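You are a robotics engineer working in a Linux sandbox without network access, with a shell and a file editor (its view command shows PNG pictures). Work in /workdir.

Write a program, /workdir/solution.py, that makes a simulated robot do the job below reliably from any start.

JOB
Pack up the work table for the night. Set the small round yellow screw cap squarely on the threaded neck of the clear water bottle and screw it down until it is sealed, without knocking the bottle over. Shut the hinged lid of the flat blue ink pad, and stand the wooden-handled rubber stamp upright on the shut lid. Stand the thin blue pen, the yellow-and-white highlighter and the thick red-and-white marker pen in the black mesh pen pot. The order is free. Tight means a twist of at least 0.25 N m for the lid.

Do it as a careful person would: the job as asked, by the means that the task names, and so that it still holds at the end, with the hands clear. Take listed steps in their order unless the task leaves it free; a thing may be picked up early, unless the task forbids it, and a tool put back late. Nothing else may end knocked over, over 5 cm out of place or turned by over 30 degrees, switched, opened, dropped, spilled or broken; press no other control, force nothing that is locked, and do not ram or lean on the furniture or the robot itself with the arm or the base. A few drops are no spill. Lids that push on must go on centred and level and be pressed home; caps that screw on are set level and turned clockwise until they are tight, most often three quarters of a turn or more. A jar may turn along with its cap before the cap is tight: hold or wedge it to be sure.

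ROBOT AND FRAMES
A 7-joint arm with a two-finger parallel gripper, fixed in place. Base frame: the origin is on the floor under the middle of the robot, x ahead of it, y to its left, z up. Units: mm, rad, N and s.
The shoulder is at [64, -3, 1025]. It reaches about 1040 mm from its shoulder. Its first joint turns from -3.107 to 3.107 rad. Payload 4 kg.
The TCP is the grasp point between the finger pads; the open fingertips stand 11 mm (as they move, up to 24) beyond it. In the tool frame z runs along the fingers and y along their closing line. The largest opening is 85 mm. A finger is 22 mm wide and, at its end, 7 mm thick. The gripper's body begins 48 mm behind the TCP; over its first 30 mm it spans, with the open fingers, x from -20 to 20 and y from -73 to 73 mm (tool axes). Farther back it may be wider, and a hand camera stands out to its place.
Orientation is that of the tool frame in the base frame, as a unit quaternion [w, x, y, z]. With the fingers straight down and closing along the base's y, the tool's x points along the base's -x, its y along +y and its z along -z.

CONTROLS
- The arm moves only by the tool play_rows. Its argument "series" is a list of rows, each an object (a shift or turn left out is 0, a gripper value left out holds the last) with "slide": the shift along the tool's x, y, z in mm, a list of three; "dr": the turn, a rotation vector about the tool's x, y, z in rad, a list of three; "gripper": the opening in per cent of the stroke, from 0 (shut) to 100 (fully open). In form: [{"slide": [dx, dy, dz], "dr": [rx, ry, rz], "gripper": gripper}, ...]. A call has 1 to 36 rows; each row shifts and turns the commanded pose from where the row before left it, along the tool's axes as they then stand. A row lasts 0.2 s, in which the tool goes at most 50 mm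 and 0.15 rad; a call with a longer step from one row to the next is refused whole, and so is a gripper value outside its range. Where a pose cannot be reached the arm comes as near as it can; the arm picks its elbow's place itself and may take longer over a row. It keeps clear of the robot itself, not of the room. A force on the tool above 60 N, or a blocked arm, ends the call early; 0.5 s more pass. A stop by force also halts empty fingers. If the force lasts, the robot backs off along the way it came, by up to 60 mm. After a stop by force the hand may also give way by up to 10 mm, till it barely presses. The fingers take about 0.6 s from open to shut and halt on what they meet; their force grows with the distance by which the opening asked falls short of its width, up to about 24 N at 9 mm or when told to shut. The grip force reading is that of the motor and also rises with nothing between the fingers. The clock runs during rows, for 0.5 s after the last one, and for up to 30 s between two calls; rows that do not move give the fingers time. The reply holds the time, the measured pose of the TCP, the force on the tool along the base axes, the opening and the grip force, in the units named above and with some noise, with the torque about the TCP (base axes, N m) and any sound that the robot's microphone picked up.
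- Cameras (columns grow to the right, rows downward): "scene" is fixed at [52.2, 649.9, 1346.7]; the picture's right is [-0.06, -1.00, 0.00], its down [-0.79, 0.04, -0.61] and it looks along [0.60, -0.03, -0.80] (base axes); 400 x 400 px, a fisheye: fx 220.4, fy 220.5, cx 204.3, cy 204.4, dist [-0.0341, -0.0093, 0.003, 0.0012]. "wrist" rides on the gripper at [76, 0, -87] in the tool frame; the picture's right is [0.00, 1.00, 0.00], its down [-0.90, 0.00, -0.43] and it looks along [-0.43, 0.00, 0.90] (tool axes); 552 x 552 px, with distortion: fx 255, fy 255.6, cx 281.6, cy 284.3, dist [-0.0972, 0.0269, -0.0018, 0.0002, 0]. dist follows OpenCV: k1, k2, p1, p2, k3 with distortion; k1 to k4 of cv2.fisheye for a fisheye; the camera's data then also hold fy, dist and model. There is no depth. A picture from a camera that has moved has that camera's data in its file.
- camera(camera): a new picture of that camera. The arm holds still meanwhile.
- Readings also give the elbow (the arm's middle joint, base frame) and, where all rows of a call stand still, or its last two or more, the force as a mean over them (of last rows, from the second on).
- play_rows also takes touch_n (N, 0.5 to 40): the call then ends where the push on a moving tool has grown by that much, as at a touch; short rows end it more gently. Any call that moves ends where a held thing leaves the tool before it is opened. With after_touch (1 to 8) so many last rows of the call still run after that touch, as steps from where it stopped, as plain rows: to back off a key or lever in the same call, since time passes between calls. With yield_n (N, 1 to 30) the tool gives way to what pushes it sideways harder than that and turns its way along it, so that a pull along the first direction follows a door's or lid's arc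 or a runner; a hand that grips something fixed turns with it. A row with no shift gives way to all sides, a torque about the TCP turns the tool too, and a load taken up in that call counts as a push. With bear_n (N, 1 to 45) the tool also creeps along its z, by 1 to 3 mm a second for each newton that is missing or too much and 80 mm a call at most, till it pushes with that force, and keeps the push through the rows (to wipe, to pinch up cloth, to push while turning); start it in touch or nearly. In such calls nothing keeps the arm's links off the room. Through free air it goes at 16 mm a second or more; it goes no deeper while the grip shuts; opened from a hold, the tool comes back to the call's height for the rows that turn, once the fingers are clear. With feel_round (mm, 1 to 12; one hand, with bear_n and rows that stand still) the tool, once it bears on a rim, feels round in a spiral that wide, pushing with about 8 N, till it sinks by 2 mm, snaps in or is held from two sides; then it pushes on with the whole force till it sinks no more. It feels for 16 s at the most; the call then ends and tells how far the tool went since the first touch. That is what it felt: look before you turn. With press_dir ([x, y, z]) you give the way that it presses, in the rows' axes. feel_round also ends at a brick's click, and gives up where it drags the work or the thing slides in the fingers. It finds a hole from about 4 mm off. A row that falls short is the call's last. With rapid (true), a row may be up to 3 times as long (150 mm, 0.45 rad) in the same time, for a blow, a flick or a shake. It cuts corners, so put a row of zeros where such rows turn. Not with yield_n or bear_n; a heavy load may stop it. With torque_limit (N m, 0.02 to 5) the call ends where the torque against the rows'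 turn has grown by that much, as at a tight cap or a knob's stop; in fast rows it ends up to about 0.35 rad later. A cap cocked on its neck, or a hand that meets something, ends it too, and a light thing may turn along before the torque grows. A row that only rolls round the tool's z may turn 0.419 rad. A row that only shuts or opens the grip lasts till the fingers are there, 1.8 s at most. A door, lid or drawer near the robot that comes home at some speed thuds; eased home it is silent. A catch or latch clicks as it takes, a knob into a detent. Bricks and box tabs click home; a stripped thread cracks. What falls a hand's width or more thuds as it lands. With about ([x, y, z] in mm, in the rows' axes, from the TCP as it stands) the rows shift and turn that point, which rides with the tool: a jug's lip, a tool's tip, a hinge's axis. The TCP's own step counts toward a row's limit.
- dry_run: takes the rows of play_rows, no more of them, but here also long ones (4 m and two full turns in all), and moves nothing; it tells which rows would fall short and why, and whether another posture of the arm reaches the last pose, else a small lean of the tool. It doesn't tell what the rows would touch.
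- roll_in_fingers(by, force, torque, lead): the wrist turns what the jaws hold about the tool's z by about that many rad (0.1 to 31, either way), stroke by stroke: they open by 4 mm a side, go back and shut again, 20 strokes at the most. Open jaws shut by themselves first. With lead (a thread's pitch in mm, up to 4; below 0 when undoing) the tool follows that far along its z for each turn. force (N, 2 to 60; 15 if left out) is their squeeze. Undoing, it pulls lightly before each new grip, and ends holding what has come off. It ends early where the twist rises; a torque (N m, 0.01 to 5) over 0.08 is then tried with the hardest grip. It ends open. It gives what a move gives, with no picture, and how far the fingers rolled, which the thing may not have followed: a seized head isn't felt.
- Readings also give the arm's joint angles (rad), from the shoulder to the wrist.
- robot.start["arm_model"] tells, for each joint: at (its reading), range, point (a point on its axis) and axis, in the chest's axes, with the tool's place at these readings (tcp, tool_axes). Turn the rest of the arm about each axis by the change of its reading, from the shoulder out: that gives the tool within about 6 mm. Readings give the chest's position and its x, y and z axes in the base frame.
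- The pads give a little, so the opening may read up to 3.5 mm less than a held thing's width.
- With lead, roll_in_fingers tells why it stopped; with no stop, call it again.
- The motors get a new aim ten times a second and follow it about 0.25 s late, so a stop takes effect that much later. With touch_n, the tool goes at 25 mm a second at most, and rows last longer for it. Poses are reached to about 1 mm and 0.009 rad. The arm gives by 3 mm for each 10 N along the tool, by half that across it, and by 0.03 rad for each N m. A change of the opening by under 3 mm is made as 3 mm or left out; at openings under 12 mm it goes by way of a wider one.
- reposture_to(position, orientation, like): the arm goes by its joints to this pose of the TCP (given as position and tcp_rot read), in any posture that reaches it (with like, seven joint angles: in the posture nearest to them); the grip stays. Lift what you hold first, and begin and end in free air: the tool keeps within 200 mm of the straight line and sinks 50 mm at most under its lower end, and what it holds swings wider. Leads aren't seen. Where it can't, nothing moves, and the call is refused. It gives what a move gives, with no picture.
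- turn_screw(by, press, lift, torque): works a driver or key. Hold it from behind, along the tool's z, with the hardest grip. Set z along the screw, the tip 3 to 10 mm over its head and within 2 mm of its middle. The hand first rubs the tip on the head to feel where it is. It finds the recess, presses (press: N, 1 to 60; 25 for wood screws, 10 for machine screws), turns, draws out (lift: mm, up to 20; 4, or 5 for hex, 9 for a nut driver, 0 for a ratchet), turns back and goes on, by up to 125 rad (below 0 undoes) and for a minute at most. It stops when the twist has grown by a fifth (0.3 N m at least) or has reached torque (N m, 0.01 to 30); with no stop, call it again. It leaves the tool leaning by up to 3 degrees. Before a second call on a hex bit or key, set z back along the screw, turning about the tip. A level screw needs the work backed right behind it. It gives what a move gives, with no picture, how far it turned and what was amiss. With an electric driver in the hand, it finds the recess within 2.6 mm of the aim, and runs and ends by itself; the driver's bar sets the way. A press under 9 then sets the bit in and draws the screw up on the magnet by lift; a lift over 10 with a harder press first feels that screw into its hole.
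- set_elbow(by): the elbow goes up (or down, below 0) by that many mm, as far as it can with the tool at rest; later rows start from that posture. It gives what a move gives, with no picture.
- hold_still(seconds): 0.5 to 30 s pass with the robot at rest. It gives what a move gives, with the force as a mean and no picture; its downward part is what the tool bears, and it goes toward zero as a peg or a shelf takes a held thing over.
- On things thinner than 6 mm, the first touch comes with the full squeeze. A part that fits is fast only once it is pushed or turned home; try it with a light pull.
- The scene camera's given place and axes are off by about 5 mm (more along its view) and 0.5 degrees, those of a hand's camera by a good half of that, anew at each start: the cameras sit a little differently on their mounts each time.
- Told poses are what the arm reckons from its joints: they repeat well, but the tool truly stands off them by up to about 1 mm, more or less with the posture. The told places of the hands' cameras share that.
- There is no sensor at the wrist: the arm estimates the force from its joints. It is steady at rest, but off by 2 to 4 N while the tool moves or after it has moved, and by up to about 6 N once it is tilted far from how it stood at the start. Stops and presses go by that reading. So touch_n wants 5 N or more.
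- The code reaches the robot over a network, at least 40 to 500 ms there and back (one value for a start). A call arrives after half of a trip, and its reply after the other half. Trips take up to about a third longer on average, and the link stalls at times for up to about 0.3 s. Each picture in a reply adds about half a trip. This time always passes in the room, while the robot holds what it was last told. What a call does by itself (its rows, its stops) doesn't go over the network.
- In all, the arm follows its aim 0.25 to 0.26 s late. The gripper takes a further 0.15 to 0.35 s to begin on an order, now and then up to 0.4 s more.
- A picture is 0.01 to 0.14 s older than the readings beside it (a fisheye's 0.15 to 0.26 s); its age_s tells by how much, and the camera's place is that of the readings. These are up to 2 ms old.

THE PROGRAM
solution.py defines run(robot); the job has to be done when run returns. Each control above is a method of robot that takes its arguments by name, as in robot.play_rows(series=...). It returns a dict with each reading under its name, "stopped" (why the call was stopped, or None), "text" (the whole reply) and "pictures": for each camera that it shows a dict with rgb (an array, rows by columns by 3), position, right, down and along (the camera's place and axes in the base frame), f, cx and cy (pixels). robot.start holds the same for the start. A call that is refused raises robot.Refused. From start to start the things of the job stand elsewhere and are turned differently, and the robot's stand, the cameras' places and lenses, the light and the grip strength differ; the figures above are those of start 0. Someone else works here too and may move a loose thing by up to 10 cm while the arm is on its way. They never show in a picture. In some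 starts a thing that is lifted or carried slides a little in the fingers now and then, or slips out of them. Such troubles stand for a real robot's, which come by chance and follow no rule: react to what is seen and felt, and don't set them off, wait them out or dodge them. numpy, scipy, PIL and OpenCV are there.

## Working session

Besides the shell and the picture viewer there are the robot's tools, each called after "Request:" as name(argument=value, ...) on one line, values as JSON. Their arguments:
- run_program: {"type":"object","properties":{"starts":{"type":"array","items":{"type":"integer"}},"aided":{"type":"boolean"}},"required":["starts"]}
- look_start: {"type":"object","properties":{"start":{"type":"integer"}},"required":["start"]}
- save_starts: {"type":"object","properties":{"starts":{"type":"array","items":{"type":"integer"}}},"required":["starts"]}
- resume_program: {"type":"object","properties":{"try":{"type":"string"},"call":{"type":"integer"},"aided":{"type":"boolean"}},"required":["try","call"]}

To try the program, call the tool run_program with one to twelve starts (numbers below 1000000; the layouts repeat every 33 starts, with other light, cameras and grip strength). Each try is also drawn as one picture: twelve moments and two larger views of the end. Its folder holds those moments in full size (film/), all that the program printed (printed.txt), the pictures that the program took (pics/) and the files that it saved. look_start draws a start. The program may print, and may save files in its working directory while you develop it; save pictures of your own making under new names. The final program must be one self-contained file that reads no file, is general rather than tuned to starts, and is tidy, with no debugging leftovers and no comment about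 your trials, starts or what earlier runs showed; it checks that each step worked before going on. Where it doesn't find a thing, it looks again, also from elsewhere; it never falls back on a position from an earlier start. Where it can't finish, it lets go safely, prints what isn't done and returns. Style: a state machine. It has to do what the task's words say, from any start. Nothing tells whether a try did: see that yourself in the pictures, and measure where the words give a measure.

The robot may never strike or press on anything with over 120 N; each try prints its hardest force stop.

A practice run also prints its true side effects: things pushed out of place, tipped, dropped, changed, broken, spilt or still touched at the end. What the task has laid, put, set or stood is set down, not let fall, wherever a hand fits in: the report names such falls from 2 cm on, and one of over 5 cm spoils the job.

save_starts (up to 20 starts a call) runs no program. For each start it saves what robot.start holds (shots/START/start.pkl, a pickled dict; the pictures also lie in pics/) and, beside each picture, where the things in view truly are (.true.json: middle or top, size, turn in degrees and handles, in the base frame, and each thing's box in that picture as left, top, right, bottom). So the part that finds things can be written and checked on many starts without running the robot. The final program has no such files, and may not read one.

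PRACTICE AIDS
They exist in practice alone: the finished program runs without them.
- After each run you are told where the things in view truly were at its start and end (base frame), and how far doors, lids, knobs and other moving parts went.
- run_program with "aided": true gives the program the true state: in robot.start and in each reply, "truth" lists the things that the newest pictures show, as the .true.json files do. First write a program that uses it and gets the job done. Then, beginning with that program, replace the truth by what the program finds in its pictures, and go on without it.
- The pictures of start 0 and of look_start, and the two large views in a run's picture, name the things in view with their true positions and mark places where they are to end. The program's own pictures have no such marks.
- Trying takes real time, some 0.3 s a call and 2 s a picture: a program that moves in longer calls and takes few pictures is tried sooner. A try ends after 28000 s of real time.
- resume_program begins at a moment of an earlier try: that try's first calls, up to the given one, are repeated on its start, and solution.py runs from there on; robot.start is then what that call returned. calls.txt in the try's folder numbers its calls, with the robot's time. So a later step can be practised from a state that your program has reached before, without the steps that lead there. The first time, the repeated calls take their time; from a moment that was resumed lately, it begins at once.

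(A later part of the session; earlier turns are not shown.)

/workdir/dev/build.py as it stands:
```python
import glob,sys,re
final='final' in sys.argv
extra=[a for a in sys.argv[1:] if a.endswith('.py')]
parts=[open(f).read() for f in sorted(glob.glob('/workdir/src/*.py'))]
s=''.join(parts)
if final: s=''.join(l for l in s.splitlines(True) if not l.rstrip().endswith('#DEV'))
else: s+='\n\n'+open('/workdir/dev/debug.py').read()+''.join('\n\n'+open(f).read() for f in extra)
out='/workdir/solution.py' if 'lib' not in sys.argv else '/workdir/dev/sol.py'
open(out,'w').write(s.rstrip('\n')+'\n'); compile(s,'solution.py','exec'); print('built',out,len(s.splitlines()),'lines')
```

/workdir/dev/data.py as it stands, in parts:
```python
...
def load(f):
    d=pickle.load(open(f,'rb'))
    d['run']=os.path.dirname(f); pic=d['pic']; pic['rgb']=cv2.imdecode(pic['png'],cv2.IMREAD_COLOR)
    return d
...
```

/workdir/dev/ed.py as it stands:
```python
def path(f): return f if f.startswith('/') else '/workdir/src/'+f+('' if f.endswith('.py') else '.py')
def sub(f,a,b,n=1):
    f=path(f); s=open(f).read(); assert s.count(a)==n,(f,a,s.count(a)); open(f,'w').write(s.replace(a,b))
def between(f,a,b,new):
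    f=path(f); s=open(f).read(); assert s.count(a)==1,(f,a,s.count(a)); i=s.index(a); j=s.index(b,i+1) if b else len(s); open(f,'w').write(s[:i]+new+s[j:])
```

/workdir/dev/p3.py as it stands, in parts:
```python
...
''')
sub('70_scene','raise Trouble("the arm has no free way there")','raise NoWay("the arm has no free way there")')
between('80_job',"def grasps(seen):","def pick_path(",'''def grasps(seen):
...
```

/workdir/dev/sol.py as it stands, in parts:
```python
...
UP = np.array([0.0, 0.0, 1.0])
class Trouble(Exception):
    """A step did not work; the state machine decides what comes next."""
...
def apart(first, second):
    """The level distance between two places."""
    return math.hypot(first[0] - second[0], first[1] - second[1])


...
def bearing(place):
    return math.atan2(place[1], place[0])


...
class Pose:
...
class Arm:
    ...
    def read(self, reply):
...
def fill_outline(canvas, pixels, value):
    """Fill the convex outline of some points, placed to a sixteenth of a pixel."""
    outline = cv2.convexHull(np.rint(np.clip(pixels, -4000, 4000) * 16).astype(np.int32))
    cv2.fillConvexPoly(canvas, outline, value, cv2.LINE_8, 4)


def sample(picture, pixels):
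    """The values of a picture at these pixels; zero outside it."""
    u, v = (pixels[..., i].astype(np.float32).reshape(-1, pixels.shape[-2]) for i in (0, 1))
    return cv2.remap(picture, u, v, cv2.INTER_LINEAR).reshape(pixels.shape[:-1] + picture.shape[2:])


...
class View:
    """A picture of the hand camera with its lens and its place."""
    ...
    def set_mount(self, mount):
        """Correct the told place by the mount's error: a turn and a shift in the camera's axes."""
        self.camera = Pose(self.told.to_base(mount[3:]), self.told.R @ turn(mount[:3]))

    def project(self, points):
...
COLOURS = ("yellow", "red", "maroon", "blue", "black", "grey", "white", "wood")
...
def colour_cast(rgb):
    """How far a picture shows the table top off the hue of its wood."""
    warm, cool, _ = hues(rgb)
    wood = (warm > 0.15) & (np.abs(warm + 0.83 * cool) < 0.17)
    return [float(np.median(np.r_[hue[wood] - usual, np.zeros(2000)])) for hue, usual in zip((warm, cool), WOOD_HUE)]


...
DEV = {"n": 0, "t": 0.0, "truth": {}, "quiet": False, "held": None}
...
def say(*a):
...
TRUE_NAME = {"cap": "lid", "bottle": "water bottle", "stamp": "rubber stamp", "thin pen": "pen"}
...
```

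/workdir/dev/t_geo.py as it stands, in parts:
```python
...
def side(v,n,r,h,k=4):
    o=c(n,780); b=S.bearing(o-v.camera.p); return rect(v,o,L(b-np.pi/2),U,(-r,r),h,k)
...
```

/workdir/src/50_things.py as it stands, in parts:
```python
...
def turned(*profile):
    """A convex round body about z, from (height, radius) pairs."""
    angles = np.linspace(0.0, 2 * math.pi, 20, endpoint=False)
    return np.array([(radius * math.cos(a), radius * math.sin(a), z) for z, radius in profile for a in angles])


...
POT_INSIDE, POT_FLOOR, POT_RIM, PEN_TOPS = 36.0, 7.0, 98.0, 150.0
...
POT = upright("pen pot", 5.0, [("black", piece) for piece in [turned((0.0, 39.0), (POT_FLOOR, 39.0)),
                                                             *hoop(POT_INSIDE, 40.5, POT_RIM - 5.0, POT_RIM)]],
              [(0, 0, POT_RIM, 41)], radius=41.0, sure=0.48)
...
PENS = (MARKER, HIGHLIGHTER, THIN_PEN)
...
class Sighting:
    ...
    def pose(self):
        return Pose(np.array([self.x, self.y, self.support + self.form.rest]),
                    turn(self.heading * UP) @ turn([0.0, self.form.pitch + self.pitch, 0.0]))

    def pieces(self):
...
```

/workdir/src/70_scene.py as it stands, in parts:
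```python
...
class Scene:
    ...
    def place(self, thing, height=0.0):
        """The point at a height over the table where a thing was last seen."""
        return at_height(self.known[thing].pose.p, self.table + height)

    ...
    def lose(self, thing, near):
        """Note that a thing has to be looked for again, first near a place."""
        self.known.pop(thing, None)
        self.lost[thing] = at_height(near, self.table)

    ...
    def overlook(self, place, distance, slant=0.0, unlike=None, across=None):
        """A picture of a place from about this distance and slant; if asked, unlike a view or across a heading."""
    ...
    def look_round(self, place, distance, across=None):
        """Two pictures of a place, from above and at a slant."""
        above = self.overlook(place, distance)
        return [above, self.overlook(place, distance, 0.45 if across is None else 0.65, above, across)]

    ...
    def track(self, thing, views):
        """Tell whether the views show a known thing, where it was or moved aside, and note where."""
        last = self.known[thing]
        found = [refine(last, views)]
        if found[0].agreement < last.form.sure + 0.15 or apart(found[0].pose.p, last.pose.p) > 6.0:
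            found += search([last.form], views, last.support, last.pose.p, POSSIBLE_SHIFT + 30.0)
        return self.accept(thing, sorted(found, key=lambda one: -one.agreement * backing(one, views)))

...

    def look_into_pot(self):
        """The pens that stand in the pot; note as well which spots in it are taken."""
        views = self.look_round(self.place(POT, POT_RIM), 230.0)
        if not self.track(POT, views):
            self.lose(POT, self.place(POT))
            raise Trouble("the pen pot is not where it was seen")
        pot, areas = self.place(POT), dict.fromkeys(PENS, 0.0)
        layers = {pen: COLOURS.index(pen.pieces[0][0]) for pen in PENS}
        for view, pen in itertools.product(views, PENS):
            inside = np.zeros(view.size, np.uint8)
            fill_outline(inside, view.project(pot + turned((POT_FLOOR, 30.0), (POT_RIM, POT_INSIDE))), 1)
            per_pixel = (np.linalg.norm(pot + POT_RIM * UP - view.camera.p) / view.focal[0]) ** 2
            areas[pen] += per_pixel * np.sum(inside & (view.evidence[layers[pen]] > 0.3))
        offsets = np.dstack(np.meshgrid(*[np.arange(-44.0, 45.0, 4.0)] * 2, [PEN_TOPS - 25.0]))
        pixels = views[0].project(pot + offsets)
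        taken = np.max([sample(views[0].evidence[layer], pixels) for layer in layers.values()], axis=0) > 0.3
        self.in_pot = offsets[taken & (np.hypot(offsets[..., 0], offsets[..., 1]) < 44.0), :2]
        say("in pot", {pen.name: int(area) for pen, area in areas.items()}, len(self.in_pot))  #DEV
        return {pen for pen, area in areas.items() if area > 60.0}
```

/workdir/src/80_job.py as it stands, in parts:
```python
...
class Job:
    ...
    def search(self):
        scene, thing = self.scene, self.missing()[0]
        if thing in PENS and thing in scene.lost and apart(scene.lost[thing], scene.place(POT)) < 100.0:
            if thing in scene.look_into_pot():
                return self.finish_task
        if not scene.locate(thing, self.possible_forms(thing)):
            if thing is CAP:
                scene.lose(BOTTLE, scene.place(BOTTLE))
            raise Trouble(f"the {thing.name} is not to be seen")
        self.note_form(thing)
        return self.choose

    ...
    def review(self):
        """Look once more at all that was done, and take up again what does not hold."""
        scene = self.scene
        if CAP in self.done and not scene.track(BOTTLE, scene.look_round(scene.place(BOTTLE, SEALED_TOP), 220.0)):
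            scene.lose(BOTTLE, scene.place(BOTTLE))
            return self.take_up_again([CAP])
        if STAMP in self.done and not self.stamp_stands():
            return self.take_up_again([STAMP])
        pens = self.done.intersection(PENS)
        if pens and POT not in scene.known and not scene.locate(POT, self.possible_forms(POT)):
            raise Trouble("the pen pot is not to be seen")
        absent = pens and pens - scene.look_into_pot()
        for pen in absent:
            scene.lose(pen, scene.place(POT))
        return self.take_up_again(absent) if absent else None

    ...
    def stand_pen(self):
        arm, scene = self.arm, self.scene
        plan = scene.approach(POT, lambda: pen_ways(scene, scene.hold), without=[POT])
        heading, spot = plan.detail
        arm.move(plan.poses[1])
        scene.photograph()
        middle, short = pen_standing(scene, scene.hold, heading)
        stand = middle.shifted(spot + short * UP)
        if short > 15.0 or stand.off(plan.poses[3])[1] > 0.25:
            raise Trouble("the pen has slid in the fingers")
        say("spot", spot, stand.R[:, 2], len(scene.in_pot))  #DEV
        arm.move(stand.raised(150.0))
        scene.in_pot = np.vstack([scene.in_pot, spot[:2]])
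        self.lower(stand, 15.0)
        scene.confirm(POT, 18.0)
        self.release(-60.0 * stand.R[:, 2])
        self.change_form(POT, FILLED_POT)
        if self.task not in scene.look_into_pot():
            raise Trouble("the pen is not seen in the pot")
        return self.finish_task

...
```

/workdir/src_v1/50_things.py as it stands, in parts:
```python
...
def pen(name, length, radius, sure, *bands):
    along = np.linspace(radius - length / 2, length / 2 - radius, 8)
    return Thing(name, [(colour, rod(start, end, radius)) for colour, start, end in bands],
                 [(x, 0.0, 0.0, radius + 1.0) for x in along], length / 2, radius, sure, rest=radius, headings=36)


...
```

```bash
cd /workdir && python3 - <<'EOF'
import cv2,numpy as np,json
ims=[]
for n in (179,181,244,247,364,366,369,371):
    f='runs/065_start317/pics/%03d_wrist'%n; im=cv2.imread(f+'.png'); j=json.load(open(f+'.json'))
    d=np.array([734,149,850])-j['position']; z=d@j['along']; u=j['cx']+j['f']*(d@j['right'])/z; v=j['cy']+j['f']*(d@j['down'])/z
    c=cv2.getRectSubPix(im,(170,170),(u,v)); c=cv2.resize(c,(380,380),interpolation=cv2.INTER_CUBIC); cv2.putText(c,str(n),(5,25),0,0.9,(255,0,255),2); ims.append(c)
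    print(n,np.round(j['position']),np.round(j['along'],2))
cv2.imwrite('pics/m.png',np.vstack([np.hstack(ims[:4]),np.hstack(ims[4:])]))
EOF
cat src/60_finding.py; sed -n 20,62p dev/debug.py
```

```text
179 [ 727.  158. 1108.] [-0.19  0.16 -0.97]
181 [ 659.  215. 1086.] [ 0.12 -0.1  -0.99]
244 [ 726.  155. 1108.] [-0.23  0.08 -0.97]
247 [ 643.  185. 1086.] [ 0.14 -0.05 -0.99]
364 [ 727.  143. 1108.] [-0.18 -0.15 -0.97]
366 [ 659.   86. 1086.] [ 0.12  0.1  -0.99]
369 [ 726.  142. 1109.] [-0.18 -0.15 -0.97]
371 [ 659.   86. 1086.] [ 0.12  0.1  -0.99]
# ---------------------------------------------------------------------------- finding things

COLOURS = ("yellow", "red", "maroon", "blue", "black", "grey", "white", "wood")
WOOD_HUE = (0.325, -0.385)
MAP_STEP = 2.0


def hues(rgb, cast=(0.0, 0.0)):
    """For each pixel, in logarithms: its red and its blue against its green, less the camera's cast, and its green."""
    red, green, blue = np.moveaxis(np.log(np.asarray(rgb, np.float32) + 8.0), 2, 0)
    return red - green - cast[0], blue - green - cast[1], green


def colour_cast(rgb):
    """How far a picture shows the table top off the hue of its wood."""
    warm, cool, _ = hues(rgb)
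    wood = (warm > 0.15) & (np.abs(warm + 0.83 * cool) < 0.17)
    return [float(np.median(np.r_[hue[wood] - usual, np.zeros(2000)])) for hue, usual in zip((warm, cool), WOOD_HUE)]


def colour_evidence(view, cast):
    """For each colour, how surely each pixel shows it: from -1 to 1, and 0 where the hand hides it."""
    warm, cool, green = hues(view.rgb, cast)
    tint = warm + 0.83 * cool
    wood = (warm > 0.2) & (np.abs(tint) < 0.1) & (view.free > 0)
    light = green - np.median(np.r_[green[wood], [math.log(135.0)] * 2000])
    glare = np.clip((view.rgb[..., 0] - 240.0) / 12.0, 0.0, 1.0)
    tests = {"yellow": [(-tint - 0.13 - 0.09 * glare) / 0.07, (warm + 0.12) / 0.06, (light + 0.9) / 0.2],
             "red": [(tint - 0.5) / 0.2],
             "maroon": [(tint - 0.16) / 0.08, (0.8 - tint) / 0.15],
             "blue": [(cool - warm - 0.15) / 0.15],
             "black": [(-light - 0.18) / 0.12, (0.25 - warm) / 0.08, (0.3 + warm - cool) / 0.1],
             "grey": [(0.2 - light) / 0.3, (0.2 - warm) / 0.07, (0.06 + warm - cool) / 0.06],
             "white": [(light - 0.2) / 0.1, (cool + 0.18) / 0.08, (0.2 - warm) / 0.1],
             "wood": [(warm - 0.2) / 0.06, (0.12 - np.abs(tint)) / 0.05]}
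    return [(np.clip(np.min(tests[colour], 0), -1.0, 1.0) * view.free).astype(np.float32) for colour in COLOURS]


def paint(size, pieces, pixels, depths):
    """A map of which colour (counted from 1) each pixel should show; near pieces hide far ones."""
    canvas = np.zeros(size, np.uint8)
    for i in np.argsort(depths)[::-1]:
        fill_outline(canvas, pixels[i], COLOURS.index(pieces[i][0]) + 1)
    return canvas


class Window:
    """The part of a view round a thing, scaled to a handy size, to compare shapes with."""

    def __init__(self, view, pieces):
        self.view = view
        points = np.vstack([piece for _, piece in pieces])
        pixels = view.project(points)
        per_mm = view.focal[0] / np.linalg.norm(points.mean(0) - view.camera.p)
        self.corner = pixels.min(0) - 14.0 * per_mm
        span = pixels.max(0) + 14.0 * per_mm - self.corner
        self.zoom = math.sqrt(20000.0 / span.prod())
        self.blur, self.rim = (1.0 + per_mm) * self.zoom, 5.0 * per_mm * self.zoom
        columns, rows = np.meshgrid(*(np.arange(length * self.zoom) for length in span))
        grid = np.dstack([columns, rows]) / self.zoom + self.corner
        self.free = sample(view.free, grid) > 0
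        self.evidence = np.stack([np.zeros(self.free.shape)] + [sample(layer, grid) for layer in view.evidence])
        self.index = np.arange(self.free.size).reshape(self.free.shape)

    def paint(self, pieces):
        points = np.vstack([piece for _, piece in pieces])
        starts = np.cumsum([0] + [len(piece) for _, piece in pieces])
        pixels = np.split((self.view.project(points) - self.corner) * self.zoom, starts[1:-1])
        middles = np.add.reduceat(points, starts[:-1]) / np.diff(starts)[:, None]
        return paint(self.free.shape, pieces, pixels, np.linalg.norm(middles - self.view.camera.p, axis=1))

    def support(self, pieces):
        """The number of the picture's pixels that speak for this shape, less those against it."""
        return self.evidence.take(self.paint(pieces) * np.int64(self.free.size) + self.index).sum() / self.zoom ** 2

    def in_sight(self, pieces):
        painted = self.paint(pieces) > 0
        return (painted & self.free).sum() / max(painted.sum(), 1)

    def main_colour_in_sight(self, pieces):
        """The share of the main colour that neither the hand nor the thing's other pieces hide."""
        main = [piece for piece in pieces if piece[0] == pieces[0][0]]
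        whole = self.paint(main)
        return np.sum((whole > 0) & (self.paint(pieces) == whole) & self.free) / max(np.sum(whole > 0), 1)

    def agreement(self, pieces):
        """Near 1 where each part shows its colour and that colour ends at the outline."""
        painted = self.paint(pieces)
        layers = [layer for layer in np.unique(painted[self.free]) if layer]
        if not layers:
            return 0.0
        away, nearest = distance_transform_edt(painted == 0, return_indices=True)
        shown = (self.evidence.take(painted[tuple(nearest)] * np.int64(self.free.size) + self.index) + 1.0) / 2
        inside = [shown[(painted == layer) & self.free].mean() for layer in layers]
        around = shown[(away > self.blur) & (away < self.blur + self.rim) & self.free]
        return float(np.prod(inside) ** (1.0 / len(inside)) - around.sum() / max(len(around), 1))


def fit(views, shape, start, steps, least_in_sight=0.5, stiffness=0.0):
    """The numbers near start for which shape(numbers) suits the views best, and how well (0 to 1)."""
    start, steps = np.asarray(start, float), np.asarray(steps, float)
    change = np.zeros(len(start))

    def cost(change):
        pieces = shape(start + change * steps)
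        return stiffness * (change @ change) - sum(window.support(pieces) for window in windows)

    for size in (1.0, -0.3):
        pieces = shape(start + change * steps)
        windows = [window for window in (Window(view, pieces) for view in views)
                   if window.in_sight(pieces) > least_in_sight]
        if not windows:
            return start, 0.0
        simplex = change + np.vstack([np.zeros(len(start)), size * np.eye(len(start))])
        change = minimize(cost, change, method="Nelder-Mead",
                          options={"initial_simplex": simplex, "xatol": 0.06 * abs(size), "fatol": np.inf}).x
    best = start + change * steps
    agreements = sorted(window.agreement(shape(best)) for window in windows)
    return best, float(np.mean(agreements[len(agreements) // 2:]))


def template(form, heading):
    """Weights for each colour's map that pick out a thing as seen from straight above."""
    pieces = form.at(Sighting(form, 0.0, 0.0, 0.0, heading).pose)
    half = math.ceil((form.radius + 12.0) / MAP_STEP)
    painted = paint((2 * half + 1,) * 2, pieces, [piece[:, :2] / MAP_STEP + half for _, piece in pieces],
                    [-piece[:, 2].max() for _, piece in pieces])
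    around = cv2.dilate(painted, np.ones((9, 9), np.uint8)) > cv2.dilate(painted, np.ones((3, 3), np.uint8))
    around &= painted == 0
    layers = [layer for layer in np.unique(painted) if layer]
    return {layer - 1: ((painted == layer) / np.sum(painted == layer) - around / around.sum()) / len(layers)
            for layer in layers}


def likely_places(form, views, support, middle, reach, count=4):
    """Rough sightings within reach of middle, where the views, seen from above, look like the thing."""
    offsets = np.arange(-reach - form.radius, reach + form.radius, MAP_STEP)
    x, y = np.meshgrid(middle[0] + offsets, middle[1] + offsets)
    pixels = [view.project(np.dstack([x, y, np.full(x.shape, support + form.rest)])) for view in views]
    seen = sum(sample(view.free, at).astype(np.float32) for view, at in zip(views, pixels))
    maps = {layer: sum(sample(view.evidence[layer] + view.free, at) for view, at in zip(views, pixels)) / (seen + 0.5)
            for layer in template(form, 0.0)}
    headings = np.linspace(0.0, 2 * math.pi, form.headings, endpoint=False)
    scores = np.stack([sum(cv2.filter2D(maps[layer], -1, weights) for layer, weights in template(form, heading).items())
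                       for heading in headings])
    best, places = np.where(np.hypot(x - middle[0], y - middle[1]) < reach, scores.max(0), 0.0), []
    while len(places) < count and best.max() > 0.12:
        i = np.unravel_index(np.argmax(best), best.shape)
        places.append(Sighting(form, x[i], y[i], support, headings[np.argmax(scores[:, i[0], i[1]])]))
        best[np.hypot(x - x[i], y - y[i]) < 25.0] = 0.0
    if form is PAD:
        return [replace(place, heading=place.heading + flip, lid=1.8) for place in places for flip in (0.0, math.pi)]
    return places


def side_up(cap, views):
    """Which way up a flat cap lies: its open side is a dark hollow within a bright rim."""
    rings = [at_height(cap.pose.p, cap.support) + turned((2 * CAP.rest, radius)) for radius in (7.0, 10.5, 14.3)]
    for view in sorted(views, key=lambda view: np.linalg.norm(view.camera.p - cap.pose.p)):
        pixels = view.project(np.stack(rings))
        if sample(view.free, pixels).mean() > 0.8:
            inner, outer, rim = np.median(sample(view.rgb[..., 1], pixels), axis=1)
            return OPEN_CAP if (inner + outer) / 2 < 0.92 * rim else CAP
    return cap.form


def refine(rough, views, fallen=False, least_in_sight=0.5):
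    """Fit a sighting to the views. A fallen thing may also lie on something else, or lean on it."""
    form = rough.form
    steps = {"x": 4.0, "y": 4.0}
    if form.headings > 1:
        steps["heading"] = 0.08
    if form is PAD:
        steps["lid"] = 0.25
    if fallen:
        steps["support"] = 5.0
        if form in (*PENS, LYING_STAMP, STAMP_ON_END):
            steps["pitch"] = 0.15

    def sighting(numbers):
        return replace(rough, **dict(zip(steps, numbers)))

    best, agreement = fit(views, lambda numbers: sighting(numbers).pieces(),
                          [getattr(rough, name) for name in steps], list(steps.values()), least_in_sight)
    seen = replace(sighting(best), agreement=agreement)
    return replace(seen, form=side_up(seen, views)) if form in (CAP, OPEN_CAP) else seen


def backing(sighting, views):
    """How many pixels in all the views speak for a sighting, less those against it."""
    return max(sum(Window(view, sighting.pieces()).support(sighting.pieces()) for view in views), 0.0)


def search(forms, views, support, middle, reach, fallen=False):
    """Sightings of a thing in any of these forms within reach of middle, the best first."""
    found = [refine(rough, views, fallen) for form in forms
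             for rough in likely_places(form, views, support, middle, reach)]
    return sorted(found, key=lambda sighting: -sighting.agreement)


def say(*a):
    if DEV["quiet"]: return
    def f(v):
        if isinstance(v, np.ndarray): return np.array2string(v.round(2 if np.abs(v).max() < 10 else 1), separator=",", suppress_small=True, max_line_width=200).replace(" ", "") if v.size else "[]"
        if isinstance(v, (float, np.floating)): return "%.2f" % v
        return str(v)
    if __name__ == "sol": print("[%.0f]" % DEV["t"], *[f(v) for v in a], flush=True)
    else:
        with open("log.txt", "a") as log: print("[%.0f]" % DEV["t"], *[f(v) for v in a], file=log)
def form_name(form):
    return [k for k, v in globals().items() if v is form and k.isupper()][0]
def keep(reply, arm, tag="", scene=None):
    import sys
    DEV["held"] = TRUE_NAME.get(scene.hold.form.name, scene.hold.form.name) if scene is not None and scene.hold else None
    take_truth(reply)
    DEV["n"] += 1
    f = sys._getframe(2); tag = tag or f.f_code.co_name
    pic = dict(list(reply["pictures"].values())[0])
    pic["png"] = cv2.imencode(".png", pic.pop("rgb"))[1]
    more = {}
    if scene is not None:
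        more = {"mount": None if scene.mount is None else scene.mount.copy(), "table": scene.table,
                "known": {t.name: (form_name(s.form), s.x, s.y, s.support, s.heading, s.pitch, s.lid) for t, s in scene.known.items()},
                "hold": scene.hold and (form_name(scene.hold.form), scene.hold.numbers, scene.hold.as_taken)}
    pickle.dump({"pic": pic, "p": arm.pose.p, "R": arm.pose.R, "q": arm.q, "width": arm.width, "t": DEV["t"], "truth": dict(DEV["truth"]),
                 "fresh": list(DEV.get("fresh", {})), "tag": tag, **more}, open("v%03d_%s.pkl" % (DEV["n"], tag.replace(" ", "_")), "wb"))
TRUE_NAME = {"cap": "lid", "bottle": "water bottle", "stamp": "rubber stamp", "thin pen": "pen"}
CENTRE = {"highlighter": -6.8, "marker pen": -7.5, "stamp": -25.0}
def report(scene, thing, found):
    if not found: return say("find", thing.name, "NONE", "v%d" % DEV["n"])
    f = found[0]; t = DEV["truth"].get(TRUE_NAME.get(thing.name, thing.name)); err = ""
    if t:
        c = f.pose.to_base([0, 0, CENTRE.get(thing.name, 0.0)]); err = "err %.1f,%.1f" % tuple(c[:2] - t["centre"][:2])
        if thing.width: err += ",%.1f tilt %s" % (c[2] - t["centre"][2], t.get("tilt"))
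    second = max([g.agreement for g in found[1:] if apart(g.pose.p, f.pose.p) > 45] + [0])
    others = {form_name(g.form): round(g.agreement, 2) for g in found[::-1] if g.form is not f.form and apart(g.pose.p, f.pose.p) < 45}
    say("find", form_name(f.form), "%.2f/%.2f" % (f.agreement, second), f.pose.p[:2], "%.0f" % math.degrees(f.heading) if f.form.headings > 1 else "",
        "z%.1f p%.2f" % (f.support - scene.table, f.pitch) if abs(f.support - scene.table) > .01 or f.pitch else "", others or "", err, "v%d" % DEV["n"], "LOW" if f.agreement < f.form.sure else "")
def watched(hold, view, seen, agreement, moved):
    t = DEV["fresh"].get(DEV["held"]) if DEV.get("fresh") else None; err = ""
    if t: err = view.tool.to_tool(t["centre"]) - hold.pose.to_base([0, 0, CENTRE.get(hold.form.name, 0.0)])
    say("held", form_name(hold.form), "%.2f" % agreement, "bias", hold.first_seen - hold.as_taken, "change", seen - hold.first_seen, "px %.1f" % moved, "true", err, "v%d" % DEV["n"])
def rel_yaw(job):
```

View /workdir/pics/m.png

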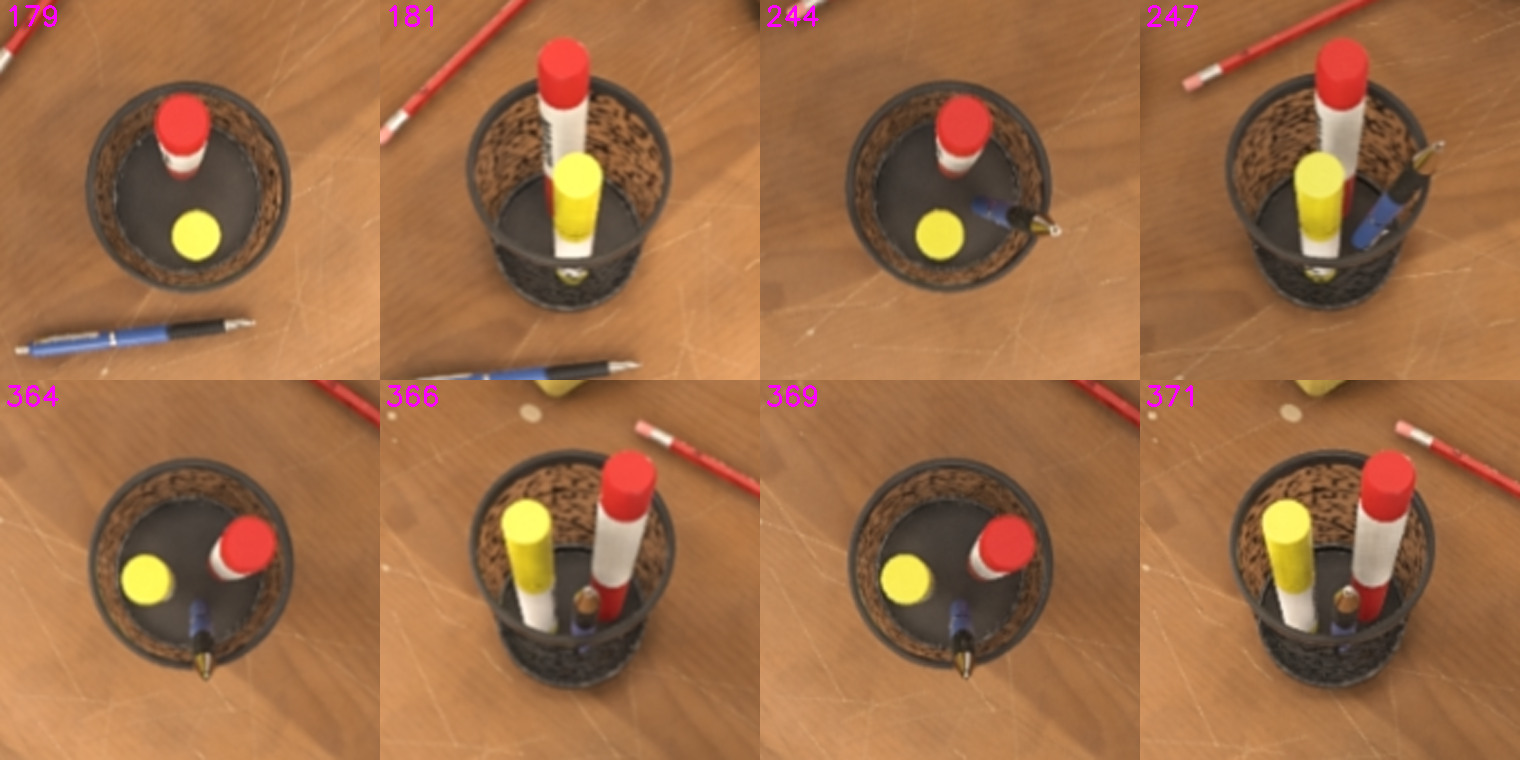

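```bash
cd /workdir && python3 - <<'EOF'
import sys; sys.path.insert(0,'dev')
from ed import *
between('70_scene','    def look_into_pot(self):',None,'''    def missing_from_pot(self, pens):
        """Which of these pens do not stand in the pot; note as well which spots in it are taken.

        A pen seen end-on shows little of its colour, so one that is not seen at once gets a look from the side.
        """
        rim = self.place(POT, POT_RIM)
        views = self.look_round(rim, 230.0)
        if not self.track(POT, views):
            self.lose(POT, rim)
            raise Trouble("the pen pot is not where it was seen")
        offsets = np.dstack(np.meshgrid(*[np.arange(-44.0, 45.0, 4.0)] * 2, [PEN_TOPS - 25.0]))
        pixels = views[0].project(self.place(POT) + offsets)
        taken = np.max([sample(views[0].evidence[main_colour(pen)], pixels) for pen in PENS], axis=0) > 0.3
        self.in_pot = offsets[taken & (np.hypot(offsets[..., 0], offsets[..., 1]) < 44.0), :2]
        if not all(self.shows_in_pot(pen, views) for pen in pens):
            views.append(self.overlook(rim, 230.0, 0.55, across=bearing(rim - views[1].camera.p)))
        return {pen for pen in pens if not self.shows_in_pot(pen, views) or self.lies_by_pot(pen, views)}

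    def shows_in_pot(self, pen, views):
        """Whether the views show enough of the pen's colour within the pot's outline."""
        pot, area = self.place(POT), 0.0
        for view in views:
            inside = np.zeros(view.size, np.uint8)
            fill_outline(inside, view.project(pot + turned((POT_FLOOR, 30.0), (POT_RIM, POT_INSIDE))), 1)
            per_pixel = (np.linalg.norm(pot + POT_RIM * UP - view.camera.p) / view.focal[0]) ** 2
            area += per_pixel * np.sum(inside & (view.evidence[main_colour(pen)] > 0.3))
        say("in pot", pen.name, int(area), len(views), len(self.in_pot))  #DEV
        return area > 60.0

    def lies_by_pot(self, pen, views):
        """Whether the pen lies on the table next to the pot, where it may show through the mesh."""
        pot = self.place(POT)
        found = [one for one in search([pen], views, self.table, pot, 140.0) if apart(one.pose.p, pot) > POT_INSIDE]
        say("by pot", pen.name, [round(one.agreement, 2) for one in found], pen.sure)  #DEV
        return bool(found) and found[0].agreement > pen.sure


''')
sub('60_finding','''def paint(size, pieces, pixels, depths):''','''def main_colour(form):
    return COLOURS.index(form.pieces[0][0])


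def paint(size, pieces, pixels, depths):''')
sub('80_job','''            if thing in scene.look_into_pot():
''','''            if not scene.missing_from_pot([thing]):
''')
sub('80_job','''        absent = pens and pens - scene.look_into_pot()
''','''        absent = pens and scene.missing_from_pot(pens)
''')
sub('80_job','''        if self.task not in scene.look_into_pot():
''','''        if scene.missing_from_pot([self.task]):
''')
EOF
grep -n "look_into_pot" src/*.py; cat dev/slides.py | head -40; cat src/50_things.py | sed -n 1,127p; ls runs/060_start225 | head -80 | tr '\n' ' '
```

```text
import glob,re,sys,numpy as np
rows=[]
for d in sorted(glob.glob('/workdir/runs/0[4-9]*_start*')):
    try: L=open(d+'/log.txt').read().split('\n')
    except: continue
    first=None
    for l in L:
        m=re.search(r'held (THIN_PEN|MARKER|HIGHLIGHTER) ([\d.]+) bias \[.*?\] change \[(.*?)\] px [\d.]+ true \[(.*?)\] v(\d+)',l)
        if not m: continue
        ch=np.array([float(a) for a in m[3].split(',')]); tr=np.array([float(a) for a in m[4].split(',')])
        if not ch.any(): first=tr; used=ch; k=0; continue
        k+=1
        if float(m[2])>0.55: used=ch
        if first is None: continue
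        true=used[:2]+(tr-first)[[0,2]]
        rows.append((d[14:],m[1],k,float(m[2]),*used,*true,int(m[5])))
print(len(rows))
for name in ('THIN_PEN','MARKER','HIGHLIGHTER'):
    R=[r for r in rows if r[1]==name and r[2]<=2]
    A=np.array([r[4:9] for r in R]); still=np.hypot(A[:,3],A[:,4])<2.5
    print(name,len(R),'still',still.sum(),'est mean',A[still,:3].mean(0).round(2),'sd',A[still,:3].std(0).round(2),'max',np.abs(A[still,:3]).max(0).round(2))
    for r,s in zip(R,still):
        if not s: print('   ',r[0],r[2],r[3],'est',np.round(r[4:7],2),'true',np.round(r[7:9],1),'v',r[9])
# ---------------------------------------------------------------------------- the things

def turned(*profile):
    """A convex round body about z, from (height, radius) pairs."""
    angles = np.linspace(0.0, 2 * math.pi, 20, endpoint=False)
    return np.array([(radius * math.cos(a), radius * math.sin(a), z) for z, radius in profile for a in angles])


def hoop(inner, outer, bottom, top):
    """A ring about z, as convex pieces."""
    corners = np.stack([turned((z, radius)) for radius in (inner, outer) for z in (bottom, top)], 1)
    return list(np.hstack([corners, np.roll(corners, 1, 0)]))


@dataclass(frozen=True, eq=False)
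class Thing:
    """A thing in one of the forms in which it can rest. Its origin is in the part that is searched for."""
    name: str
    pieces: list        # (colour, convex piece) pairs that pictures are compared with; the main colour comes first
    bulk: np.ndarray    # (x, y, z, radius): balls that cover a loose thing, or else tops of upright cylinders
    rest: float         # the height of its origin over what it rests on
    radius: float       # half its largest extent
    sure: float         # the least agreement with the pictures that counts as finding it
    width: float = 0.0  # its width between the fingers, if it is a loose thing
    headings: int = 1   # in how many headings it is searched for
    pitch: float = 0.0  # how far it is turned from upright

    def at(self, pose):
        return [(colour, pose.to_base(piece)) for colour, piece in self.pieces]

    def posts_at(self, pose):
        """Upright cylinders (x, y, radius, top) that the hand keeps off."""
        centres, radii = pose.to_base(self.bulk[:, :3]), self.bulk[:, 3]
        return list(np.column_stack([centres[:, :2], radii, centres[:, 2] + radii * (self.width > 0.0)]))


def upright(name, rest, pieces, bulk, **more):
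    """A thing whose pieces and bulk are given from its foot up."""
    return Thing(name, [(colour, piece - rest * UP) for colour, piece in pieces],
                 np.array(bulk, float) - (0.0, 0.0, rest, 0.0), rest, **more)


def lying_pen(name, length, radius, sure, *bands):
    along = np.linspace(radius - length / 2, length / 2 - radius, 8)
    return Thing(name, [(colour, turned((start, radius), (end, radius))) for colour, start, end in bands],
                 np.array([(0.0, 0.0, z, radius + 1.0) for z in along]), radius, length / 2, sure,
                 width=2 * radius, headings=36, pitch=-math.pi / 2)


NECK_TOP, CAP_SEAT, SEALED_TOP = 213.0, 207.0, 217.0
POT_INSIDE, POT_FLOOR, POT_RIM, PEN_TOPS = 36.0, 7.0, 98.0, 150.0
PAD_HEIGHT = 15.5
HINGE, LID_REACH, LID_THICKNESS = np.array([0.0, 36.0, 0.0]), 72.0, 6.5

CAP = upright("cap", 6.5, [("yellow", turned((0.0, 16.0), (11.5, 16.0), (13.0, 14.5)))],
              [(x, y, 6.5, 8.0) for x in (-7, 7) for y in (-7, 7)], radius=16.0, sure=0.8, width=32.0)
OPEN_CAP = replace(CAP, pitch=-math.pi)
CAP_ON_EDGE = replace(CAP, pitch=-math.pi / 2, rest=16.0, headings=18)

BOTTLE = upright("bottle", 199.0, [("yellow", piece) for piece in hoop(14.0, 16.3, 196.7, 201.7)],
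                 [(0, 0, 170, 33), (0, 0, 190, 25), (0, 0, 220, 17)], radius=33.0, sure=0.3)
CAPPED_BOTTLE = upright("bottle", 212.0, [("yellow", turned((196.7, 16.3), (201.7, 16.3))),
                                          ("yellow", turned((205.0, 16.0), (216.5, 16.0), (218.0, 14.5)))],
                        [(0, 0, 170, 33), (0, 0, 190, 25), (0, 0, 220, 17)], radius=33.0, sure=0.7)

POT = upright("pen pot", 5.0, [("black", piece) for piece in [turned((0.0, 39.0), (POT_FLOOR, 39.0)),
                                                             *hoop(POT_INSIDE, 40.5, POT_RIM - 5.0, POT_RIM)]],
              [(0, 0, POT_RIM, 41)], radius=41.0, sure=0.48)
FILLED_POT = replace(POT, sure=0.34)

STAMP = upright("stamp", 62.0, [("maroon", turned((20.0, 6.5), (40.0, 6.5))),
                                ("maroon", turned((38.0, 6.5), (52.0, 11.5), (63.0, 13.6), (70.0, 12.0), (75.0, 6.0)))],
                [(0, 0, 62, 14), (0, 0, 38, 10), *((x, y, 11, 15) for x in (-16, 16) for y in (-16, 16))],
                radius=37.0, sure=0.6, width=28.0)
LYING_STAMP = replace(STAMP, pitch=-math.pi / 2, rest=13.6, radius=45.0, headings=24)
STAMP_ON_END = replace(LYING_STAMP, pitch=LYING_STAMP.pitch - 0.38)

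PAD_BULK = [(x, y, PAD_HEIGHT, 23) for x in (-38, 0, 38) for y in (-19, 19)]
SHUT_PAD = upright("ink pad", 9.0, [("grey", box((-55.0, 55.0), (-36.0, 36.0), (0.0, PAD_HEIGHT)))],
                   PAD_BULK, radius=66.0, sure=0.6, headings=36)
STAMPED_PAD = replace(SHUT_PAD, sure=0.38)
PAD = upright("ink pad", 9.0, [("blue", box((-50.3, 50.3), (-31.0, 31.0), (10.0,))),
                               ("black", box((-55.0, 55.0), (-36.0, 36.0), (0.0, 8.0)))],
              PAD_BULK + [(x, 52, 82, 20) for x in (-42, -14, 14, 42)], radius=66.0, sure=0.55, headings=36)

MARKER = lying_pen("marker pen", 134.0, 9.0, 0.5, ("red", -67.0, -51.0), ("white", -51.0, 13.0), ("red", 13.0, 67.0))
HIGHLIGHTER = lying_pen("highlighter", 121.0, 8.5, 0.5,
                        ("yellow", -60.5, -45.0), ("white", -45.0, 11.0), ("yellow", 11.0, 60.5))
THIN_PEN = lying_pen("thin pen", 142.0, 5.0, 0.42, ("blue", -62.0, 22.0), ("black", 22.0, 54.0))
PENS = (MARKER, HIGHLIGHTER, THIN_PEN)

FORMS = {CAP: [CAP, CAP_ON_EDGE], STAMP: [STAMP, LYING_STAMP, STAMP_ON_END], PAD: [PAD, SHUT_PAD],
         BOTTLE: [BOTTLE, CAPPED_BOTTLE]}
RIGHTED = {OPEN_CAP: CAP_ON_EDGE, CAP_ON_EDGE: CAP, LYING_STAMP: STAMP, STAMP_ON_END: STAMP}


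def lid_pose(angle):
    """The axes of the pad's lid when it is open by angle: from the hinge, -y runs along it and z out of its back."""
    return Pose(HINGE, turn([-angle, 0.0, 0.0]))


@dataclass(frozen=True)
class Sighting:
    """How a thing rests, and how well its shape suits the pictures there."""
    form: Thing
    x: float
    y: float
    support: float
    heading: float = 0.0
    pitch: float = 0.0
    lid: float = 0.0
    agreement: float = 0.0

    @property
    def pose(self):
        return Pose(np.array([self.x, self.y, self.support + self.form.rest]),
                    turn(self.heading * UP) @ turn([0.0, self.form.pitch + self.pitch, 0.0]))

    def pieces(self):
        pose = self.pose
        pieces = self.form.at(pose)
        if self.form is PAD:
            lid = box((-55.0, 55.0), (-LID_REACH, 0.0), (0.0, LID_THICKNESS))
            pieces.append(("black", pose.carrying(lid_pose(self.lid)).to_base(lid)))
        return pieces


calls.txt film film.png log.txt pics printed.txt solution.py v001_survey.pkl v002_survey.pkl v003_survey.pkl v004_survey.pkl v005_survey.pkl v006_survey.pkl v007_approach.pkl v008_confirm.pkl v009_confirm.pkl v010_confirm.pkl v011_confirm.pkl v012_overlook.pkl v013_approach.pkl v014_confirm.pkl v015_pick.pkl v016_approach.pkl v017_confirm.pkl v018_overlook.pkl v019_overlook.pkl v020_approach.pkl v021_confirm.pkl v022_pick.pkl v023_approach.pkl v024_stand_pen.pkl v025_confirm.pkl v026_overlook.pkl v027_overlook.pkl v028_approach.pkl v029_confirm.pkl v030_pick.pkl v031_approach.pkl v032_stand_pen.pkl v033_confirm.pkl v034_overlook.pkl v035_overlook.pkl v036_approach.pkl v037_confirm.pkl v038_pick.pkl v039_approach.pkl v040_stand_pen.pkl v041_confirm.pkl v042_overlook.pkl v043_overlook.pkl v044_approach.pkl v045_confirm.pkl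 v046_pick.pkl v047_approach.pkl v048_pinpoint.pkl v049_pinpoint.pkl v050_pinpoint.pkl v051_set_cap.pkl v052_approach.pkl v053_pinpoint.pkl v054_pinpoint.pkl v055_pinpoint.pkl v056_tighten_cap.pkl v057_tighten_cap.pkl v058_tighten_cap.pkl v059_tighten_cap.pkl v060_overlook.pkl v061_overlook.pkl v062_overlook.pkl v063_overlook.pkl v064_overlook.pkl v065_overlook.pkl 
```

```bash
cd /workdir && cat src/40_camera.py | sed -n 1,75p; nproc; ls dev
```

```text
# ---------------------------------------------------------------------------- the hand camera

def box(x, y, z):
    """The corners of a box, given its range along each axis."""
    return np.array(list(itertools.product(x, y, z)), float)


def fill_outline(canvas, pixels, value):
    """Fill the convex outline of some points, placed to a sixteenth of a pixel."""
    outline = cv2.convexHull(np.rint(np.clip(pixels, -4000, 4000) * 16).astype(np.int32))
    cv2.fillConvexPoly(canvas, outline, value, cv2.LINE_8, 4)


def sample(picture, pixels):
    """The values of a picture at these pixels; zero outside it."""
    u, v = (pixels[..., i].astype(np.float32).reshape(-1, pixels.shape[-2]) for i in (0, 1))
    return cv2.remap(picture, u, v, cv2.INTER_LINEAR).reshape(pixels.shape[:-1] + picture.shape[2:])


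def hand_outline(width):
    """Convex pieces, in tool axes, that cover what the camera sees of its own hand."""
    tip, half = fingertip(width), width / 2
    pad = box((-12.0, 12.0), (half - 1.0, half + 9.0), (tip - 40.0, tip + 1.5))
    link = np.vstack([box((-15.0, 15.0), (half + 3.0, half + 20.0), (tip - 36.0,)),
                      box((-20.0, 20.0), (half / 2 + 5.0, 76.0), (-52.0, -62.0))])
    knuckle = np.vstack([box((-21.0, 21.0), (half + 2.0, half + 14.0), (tip - 38.0,)),
                         box((-21.0, 21.0), (2.0, 40.0), (-70.0,))])
    body = np.vstack([box((-21.0, 21.0), (-42.0, 42.0), (-47.0,)), box((-40.0, 42.0), (-76.0, 76.0), (-88.0,))])
    return [body] + [piece * (1, side, 1) for piece in (pad, link, knuckle) for side in (-1, 1)]


class View:
    """A picture of the hand camera with its lens and its place."""

    def __init__(self, picture, tool, width, cast):
        self.rgb = np.asarray(picture["rgb"])
        self.size = self.rgb.shape[:2]
        self.tool = tool
        self.told = self.camera = Pose(np.array(picture["position"], float),
                                       Rotation.from_matrix(np.column_stack(
                                           [picture[axis] for axis in ("right", "down", "along")])).as_matrix())
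        self.focal = np.array([picture["f"], picture.get("fy", picture["f"])])
        self.centre = np.array([picture["cx"], picture["cy"]])
        self.dist = np.array(picture.get("dist", np.zeros(5)), float)
        self.free = np.ones(self.size, np.uint8)
        self.evidence = []
        self.hide([tool.to_base(piece) for piece in hand_outline(width)])
        self.evidence = colour_evidence(self, cast)

    def hide(self, pieces):
        """Leave out the part of the picture that these convex pieces cover."""
        hidden = np.zeros(self.size, np.uint8)
        for piece in pieces:
            fill_outline(hidden, self.project(piece), 1)
        self.free = self.free & (1 - cv2.dilate(hidden, np.ones((5, 5), np.uint8)))
        self.evidence = [layer * self.free for layer in self.evidence]

    def set_mount(self, mount):
        """Correct the told place by the mount's error: a turn and a shift in the camera's axes."""
        self.camera = Pose(self.told.to_base(mount[3:]), self.told.R @ turn(mount[:3]))

    def project(self, points):
        local = self.camera.to_tool(points)
        depth = np.maximum(local[..., 2], 0.5 * np.hypot(local[..., 0], local[..., 1]) + 1e-6)
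        x, y = local[..., 0] / depth, local[..., 1] / depth
        k1, k2, p1, p2, k3 = self.dist
        r2 = x * x + y * y
        scale = 1.0 + r2 * (k1 + r2 * (k2 + r2 * k3)) + 2.0 * (p1 * y + p2 * x)
        return np.stack([x * scale + p2 * r2, y * scale + p1 * r2], -1) * self.focal + self.centre

    def sights(self, pixels):
        """The directions of pixels, in the camera's axes."""
        plain = ((pixels - self.centre) / self.focal).reshape(-1, 1, 2).astype(float)
        flat = cv2.undistortPointsIter(plain, np.eye(3), self.dist, None, None, (cv2.TERM_CRITERIA_COUNT, 12, 0))
        return np.concatenate([flat, np.ones((len(flat), 1, 1))], 2).reshape(pixels.shape[:-1] + (3,))
2
base.py
build.py
capslides.py
data.py
debug.py
e1.py
e10.py
e11.py
e12.py
e13.py
e14.py
e15.py
e16.py
e17.py
e2.py
e3.py
e4.py
e5.py
e6.py
e7.py
e8.py
e9.py
ed.py
kin.py
lg.sh
lint.py
m.py
m2.py
mont.py
mp.py
p1.py
p2.py
p3.py
par.sh
rel.py
show.py
slides.py
sol.py
t_all.py
t_cal.py
t_cal2.py
t_cal3.py
t_capheld.py
t_cast.py
t_cast2.py
t_cast3.py
t_cast4.py
t_clut.py
t_col.py
t_conf.py
t_dbg.py
t_esc.py
t_find.py
t_flip.py
t_geo.py
t_lidcol.py
t_neck.py
t_pad.py
t_palm.py
t_pin.py
t_pin2.py
t_ref.py
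t_ringz.py
t_seat.py
t_slide.py
t_stamp.py
t_stiff.py
t_stiff2.py
t_tall.py
tight.py
tr.sh
x.py
xc.py
```

```bash
cd /workdir && python3 dev/build.py lib && cat > dev/t_pot.py <<'EOF'
import sys,glob,re,pickle,time; sys.path.insert(0,'/workdir/dev')
import numpy as np, cv2, sol as S
S.DEV["quiet"]=True
def load(f,cast):
    d=pickle.load(open(f,'rb')); pic=dict(d['pic']); pic['rgb']=cv2.imdecode(pic['png'],1)
    if cast is None: cast=S.colour_cast(pic['rgb'])
    v=S.View(pic,S.Pose(d['p'],d['R']),d['width'],cast)
    if d.get('mount') is not None: v.set_mount(d['mount'])
    return v,d,cast
for run in sorted(glob.glob('/workdir/runs/%s_start*'%sys.argv[1])):
    L=open(run+'/log.txt').read().split('\n'); F=lambda n: glob.glob(run+'/v%03d_*.pkl'%n)[0]
    cast=load(F(1),None)[2]; out=[]
    for a,b in zip(L,L[1:]):
        if 'in pot' in b and 'find' in a:
            n=int(re.search(r' v(\d+)',a)[1]); v0,_,_=load(F(n-1),cast); v1,d,_=load(F(n),cast)
            k=d['known']['pen pot']; pot=np.array([k[1],k[2],d['table']]); row=''
            for pen in S.PENS:
                t=d['truth'].get(S.TRUE_NAME.get(pen.name,pen.name)); 
                if not t: continue
                dist=S.apart(np.array(t['centre']),pot); inside=t['centre'][2]>820
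                if not inside and dist>150: continue
                t0=time.time(); found=[o for o in S.search([pen],[v0,v1],d['table'],pot,140.0) if S.apart(o.pose.p,pot)>36]
                row+=' %s%s:%.2f'%(pen.name[0],'' if inside else '(OUT %d)'%dist,found[0].agreement if found else 0)
            out.append(row)
    print(run[14:],'|'.join(out),'%.1fs'%(time.time()-t0),flush=True)
EOF
(python3 dev/t_pot.py 060 > /tmp/a.txt 2>&1 &  python3 dev/t_pot.py 047 > /tmp/b.txt 2>&1; wait); cat /tmp/a.txt /tmp/b.txt
```

```text
built /workdir/dev/sol.py 2216 lines
060_start208  m:0.40| m:0.37 h:0.03| m:0.28 h:0.01 t:0.05| m:0.23 h:0.23 t:-0.18 0.3s
060_start210  m:0.34| m:-0.15 h:0.42| m:-0.15 h:0.40 t:-0.21 0.3s
060_start216  m:0.31| m:0.11 h:0.29| m:0.21 h:0.10 t:-0.15| m:0.19 h:0.08 t:-0.11 0.3s
060_start221  m:-0.04| m:0.30 h:0.00| m:0.33 h:0.00 t:0.29| m:-0.12 h:0.34 t:0.34 0.3s
060_start222  m:-0.33| m:-0.21 h:0.32| m:0.00 h:-0.06 t:-0.13| m:0.06 h:0.36 t:0.18 0.3s
060_start225  m:0.10| m:0.00 h:-0.07| m:0.10 h:-0.08 t:-0.25| m:0.10 h:0.00 t:-0.15 0.3s
060_start226  m:0.45| m:0.35 h:0.00| m:0.32 h:0.00 t:0.21| m:0.24 h:0.00 t:0.23 0.3s
060_start234  m:0.00| m:0.14 h:0.50| m:0.31 h:0.36 t:0.16| m:0.49 h:0.39 t:0.12 0.3s
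060_start241  m:0.37| m:0.39 h:-0.00| m:0.24 h:-0.00 t:-0.01| m:0.26 h:0.31 t:-0.20 0.3s
060_start243  m:0.35| m:0.38 h:0.02| m:0.36 h:0.14 t:0.11| m:-0.08 h:0.15 t:-0.19 0.3s
060_start247  m:0.40| m:0.39 h:-0.11| m:-0.35 h:0.31 t:-0.20| m:-0.29 h:0.31 t:-0.22 0.3s
060_start258  m:0.10| m:0.10 h:-0.00| m:0.10 h:0.21 t:-0.14| m:0.11 h:0.19 t:-0.15 0.3s
047_start14  m:0.41| m:0.31 h:0.35| m:0.31 h:0.36 t:0.55| m:0.34 h:0.07 t:0.26 0.3s
047_start15  m:-0.21 t(OUT 119):0.77| m:-0.18 h:0.27 t(OUT 119):0.77| m:-0.19 h:0.26 t:0.51| m:0.33 h:-0.20 t:0.16 0.3s
047_start17  m:0.11| m:0.12 h:0.09| m:0.11 h:0.07 t:0.30| m:0.11 h:0.11 t:-0.21 0.3s
047_start18  m:0.33| m:0.00 h:0.06| m:0.24 h:0.10 t:-0.19| m:0.20 h:0.07 t:-0.19 0.3s
047_start20  m:0.45| m:0.32 h:0.37| m:0.34 h:0.36 t:0.12| m:0.37 h:0.05 t:-0.17 0.3s
047_start21  m:0.32| m:0.00 h:0.47| m:0.00 h:0.35 t:-0.17| m:0.00 h:0.41 t:-0.10 0.3s
047_start22  m:-0.25| m:-0.10 h:0.39| m:0.14 h:0.51 t:-0.17| m:0.18 h:0.53 t:-0.12 0.3s
047_start24  m:0.49| m:0.54 h:0.37| m:0.40 h:-0.11 t:-0.13| m:-0.39 h:0.28 t:-0.15 0.3s
047_start25  m:0.30| m:0.30 h:0.34| m:0.13 h:0.00 t:-0.10| m:-0.14 h:0.08 t:-0.16 0.3s
047_start27  m:0.10| m:0.10 h:-0.07| m:0.10 h:-0.08 t:-0.19| m:0.32 h:0.00 t:-0.19 0.3s
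047_start30  m:-0.25| m:-0.31 h:0.39| m:-0.34 h:0.32 t:0.30| m:0.31 h:0.34 t:0.23 0.3s
047_start32  m:0.00| m:0.11 h:0.09| m:0.31 h:0.51 t:-0.28| m:0.37 h:0.14 t:-0.13 0.3s
```

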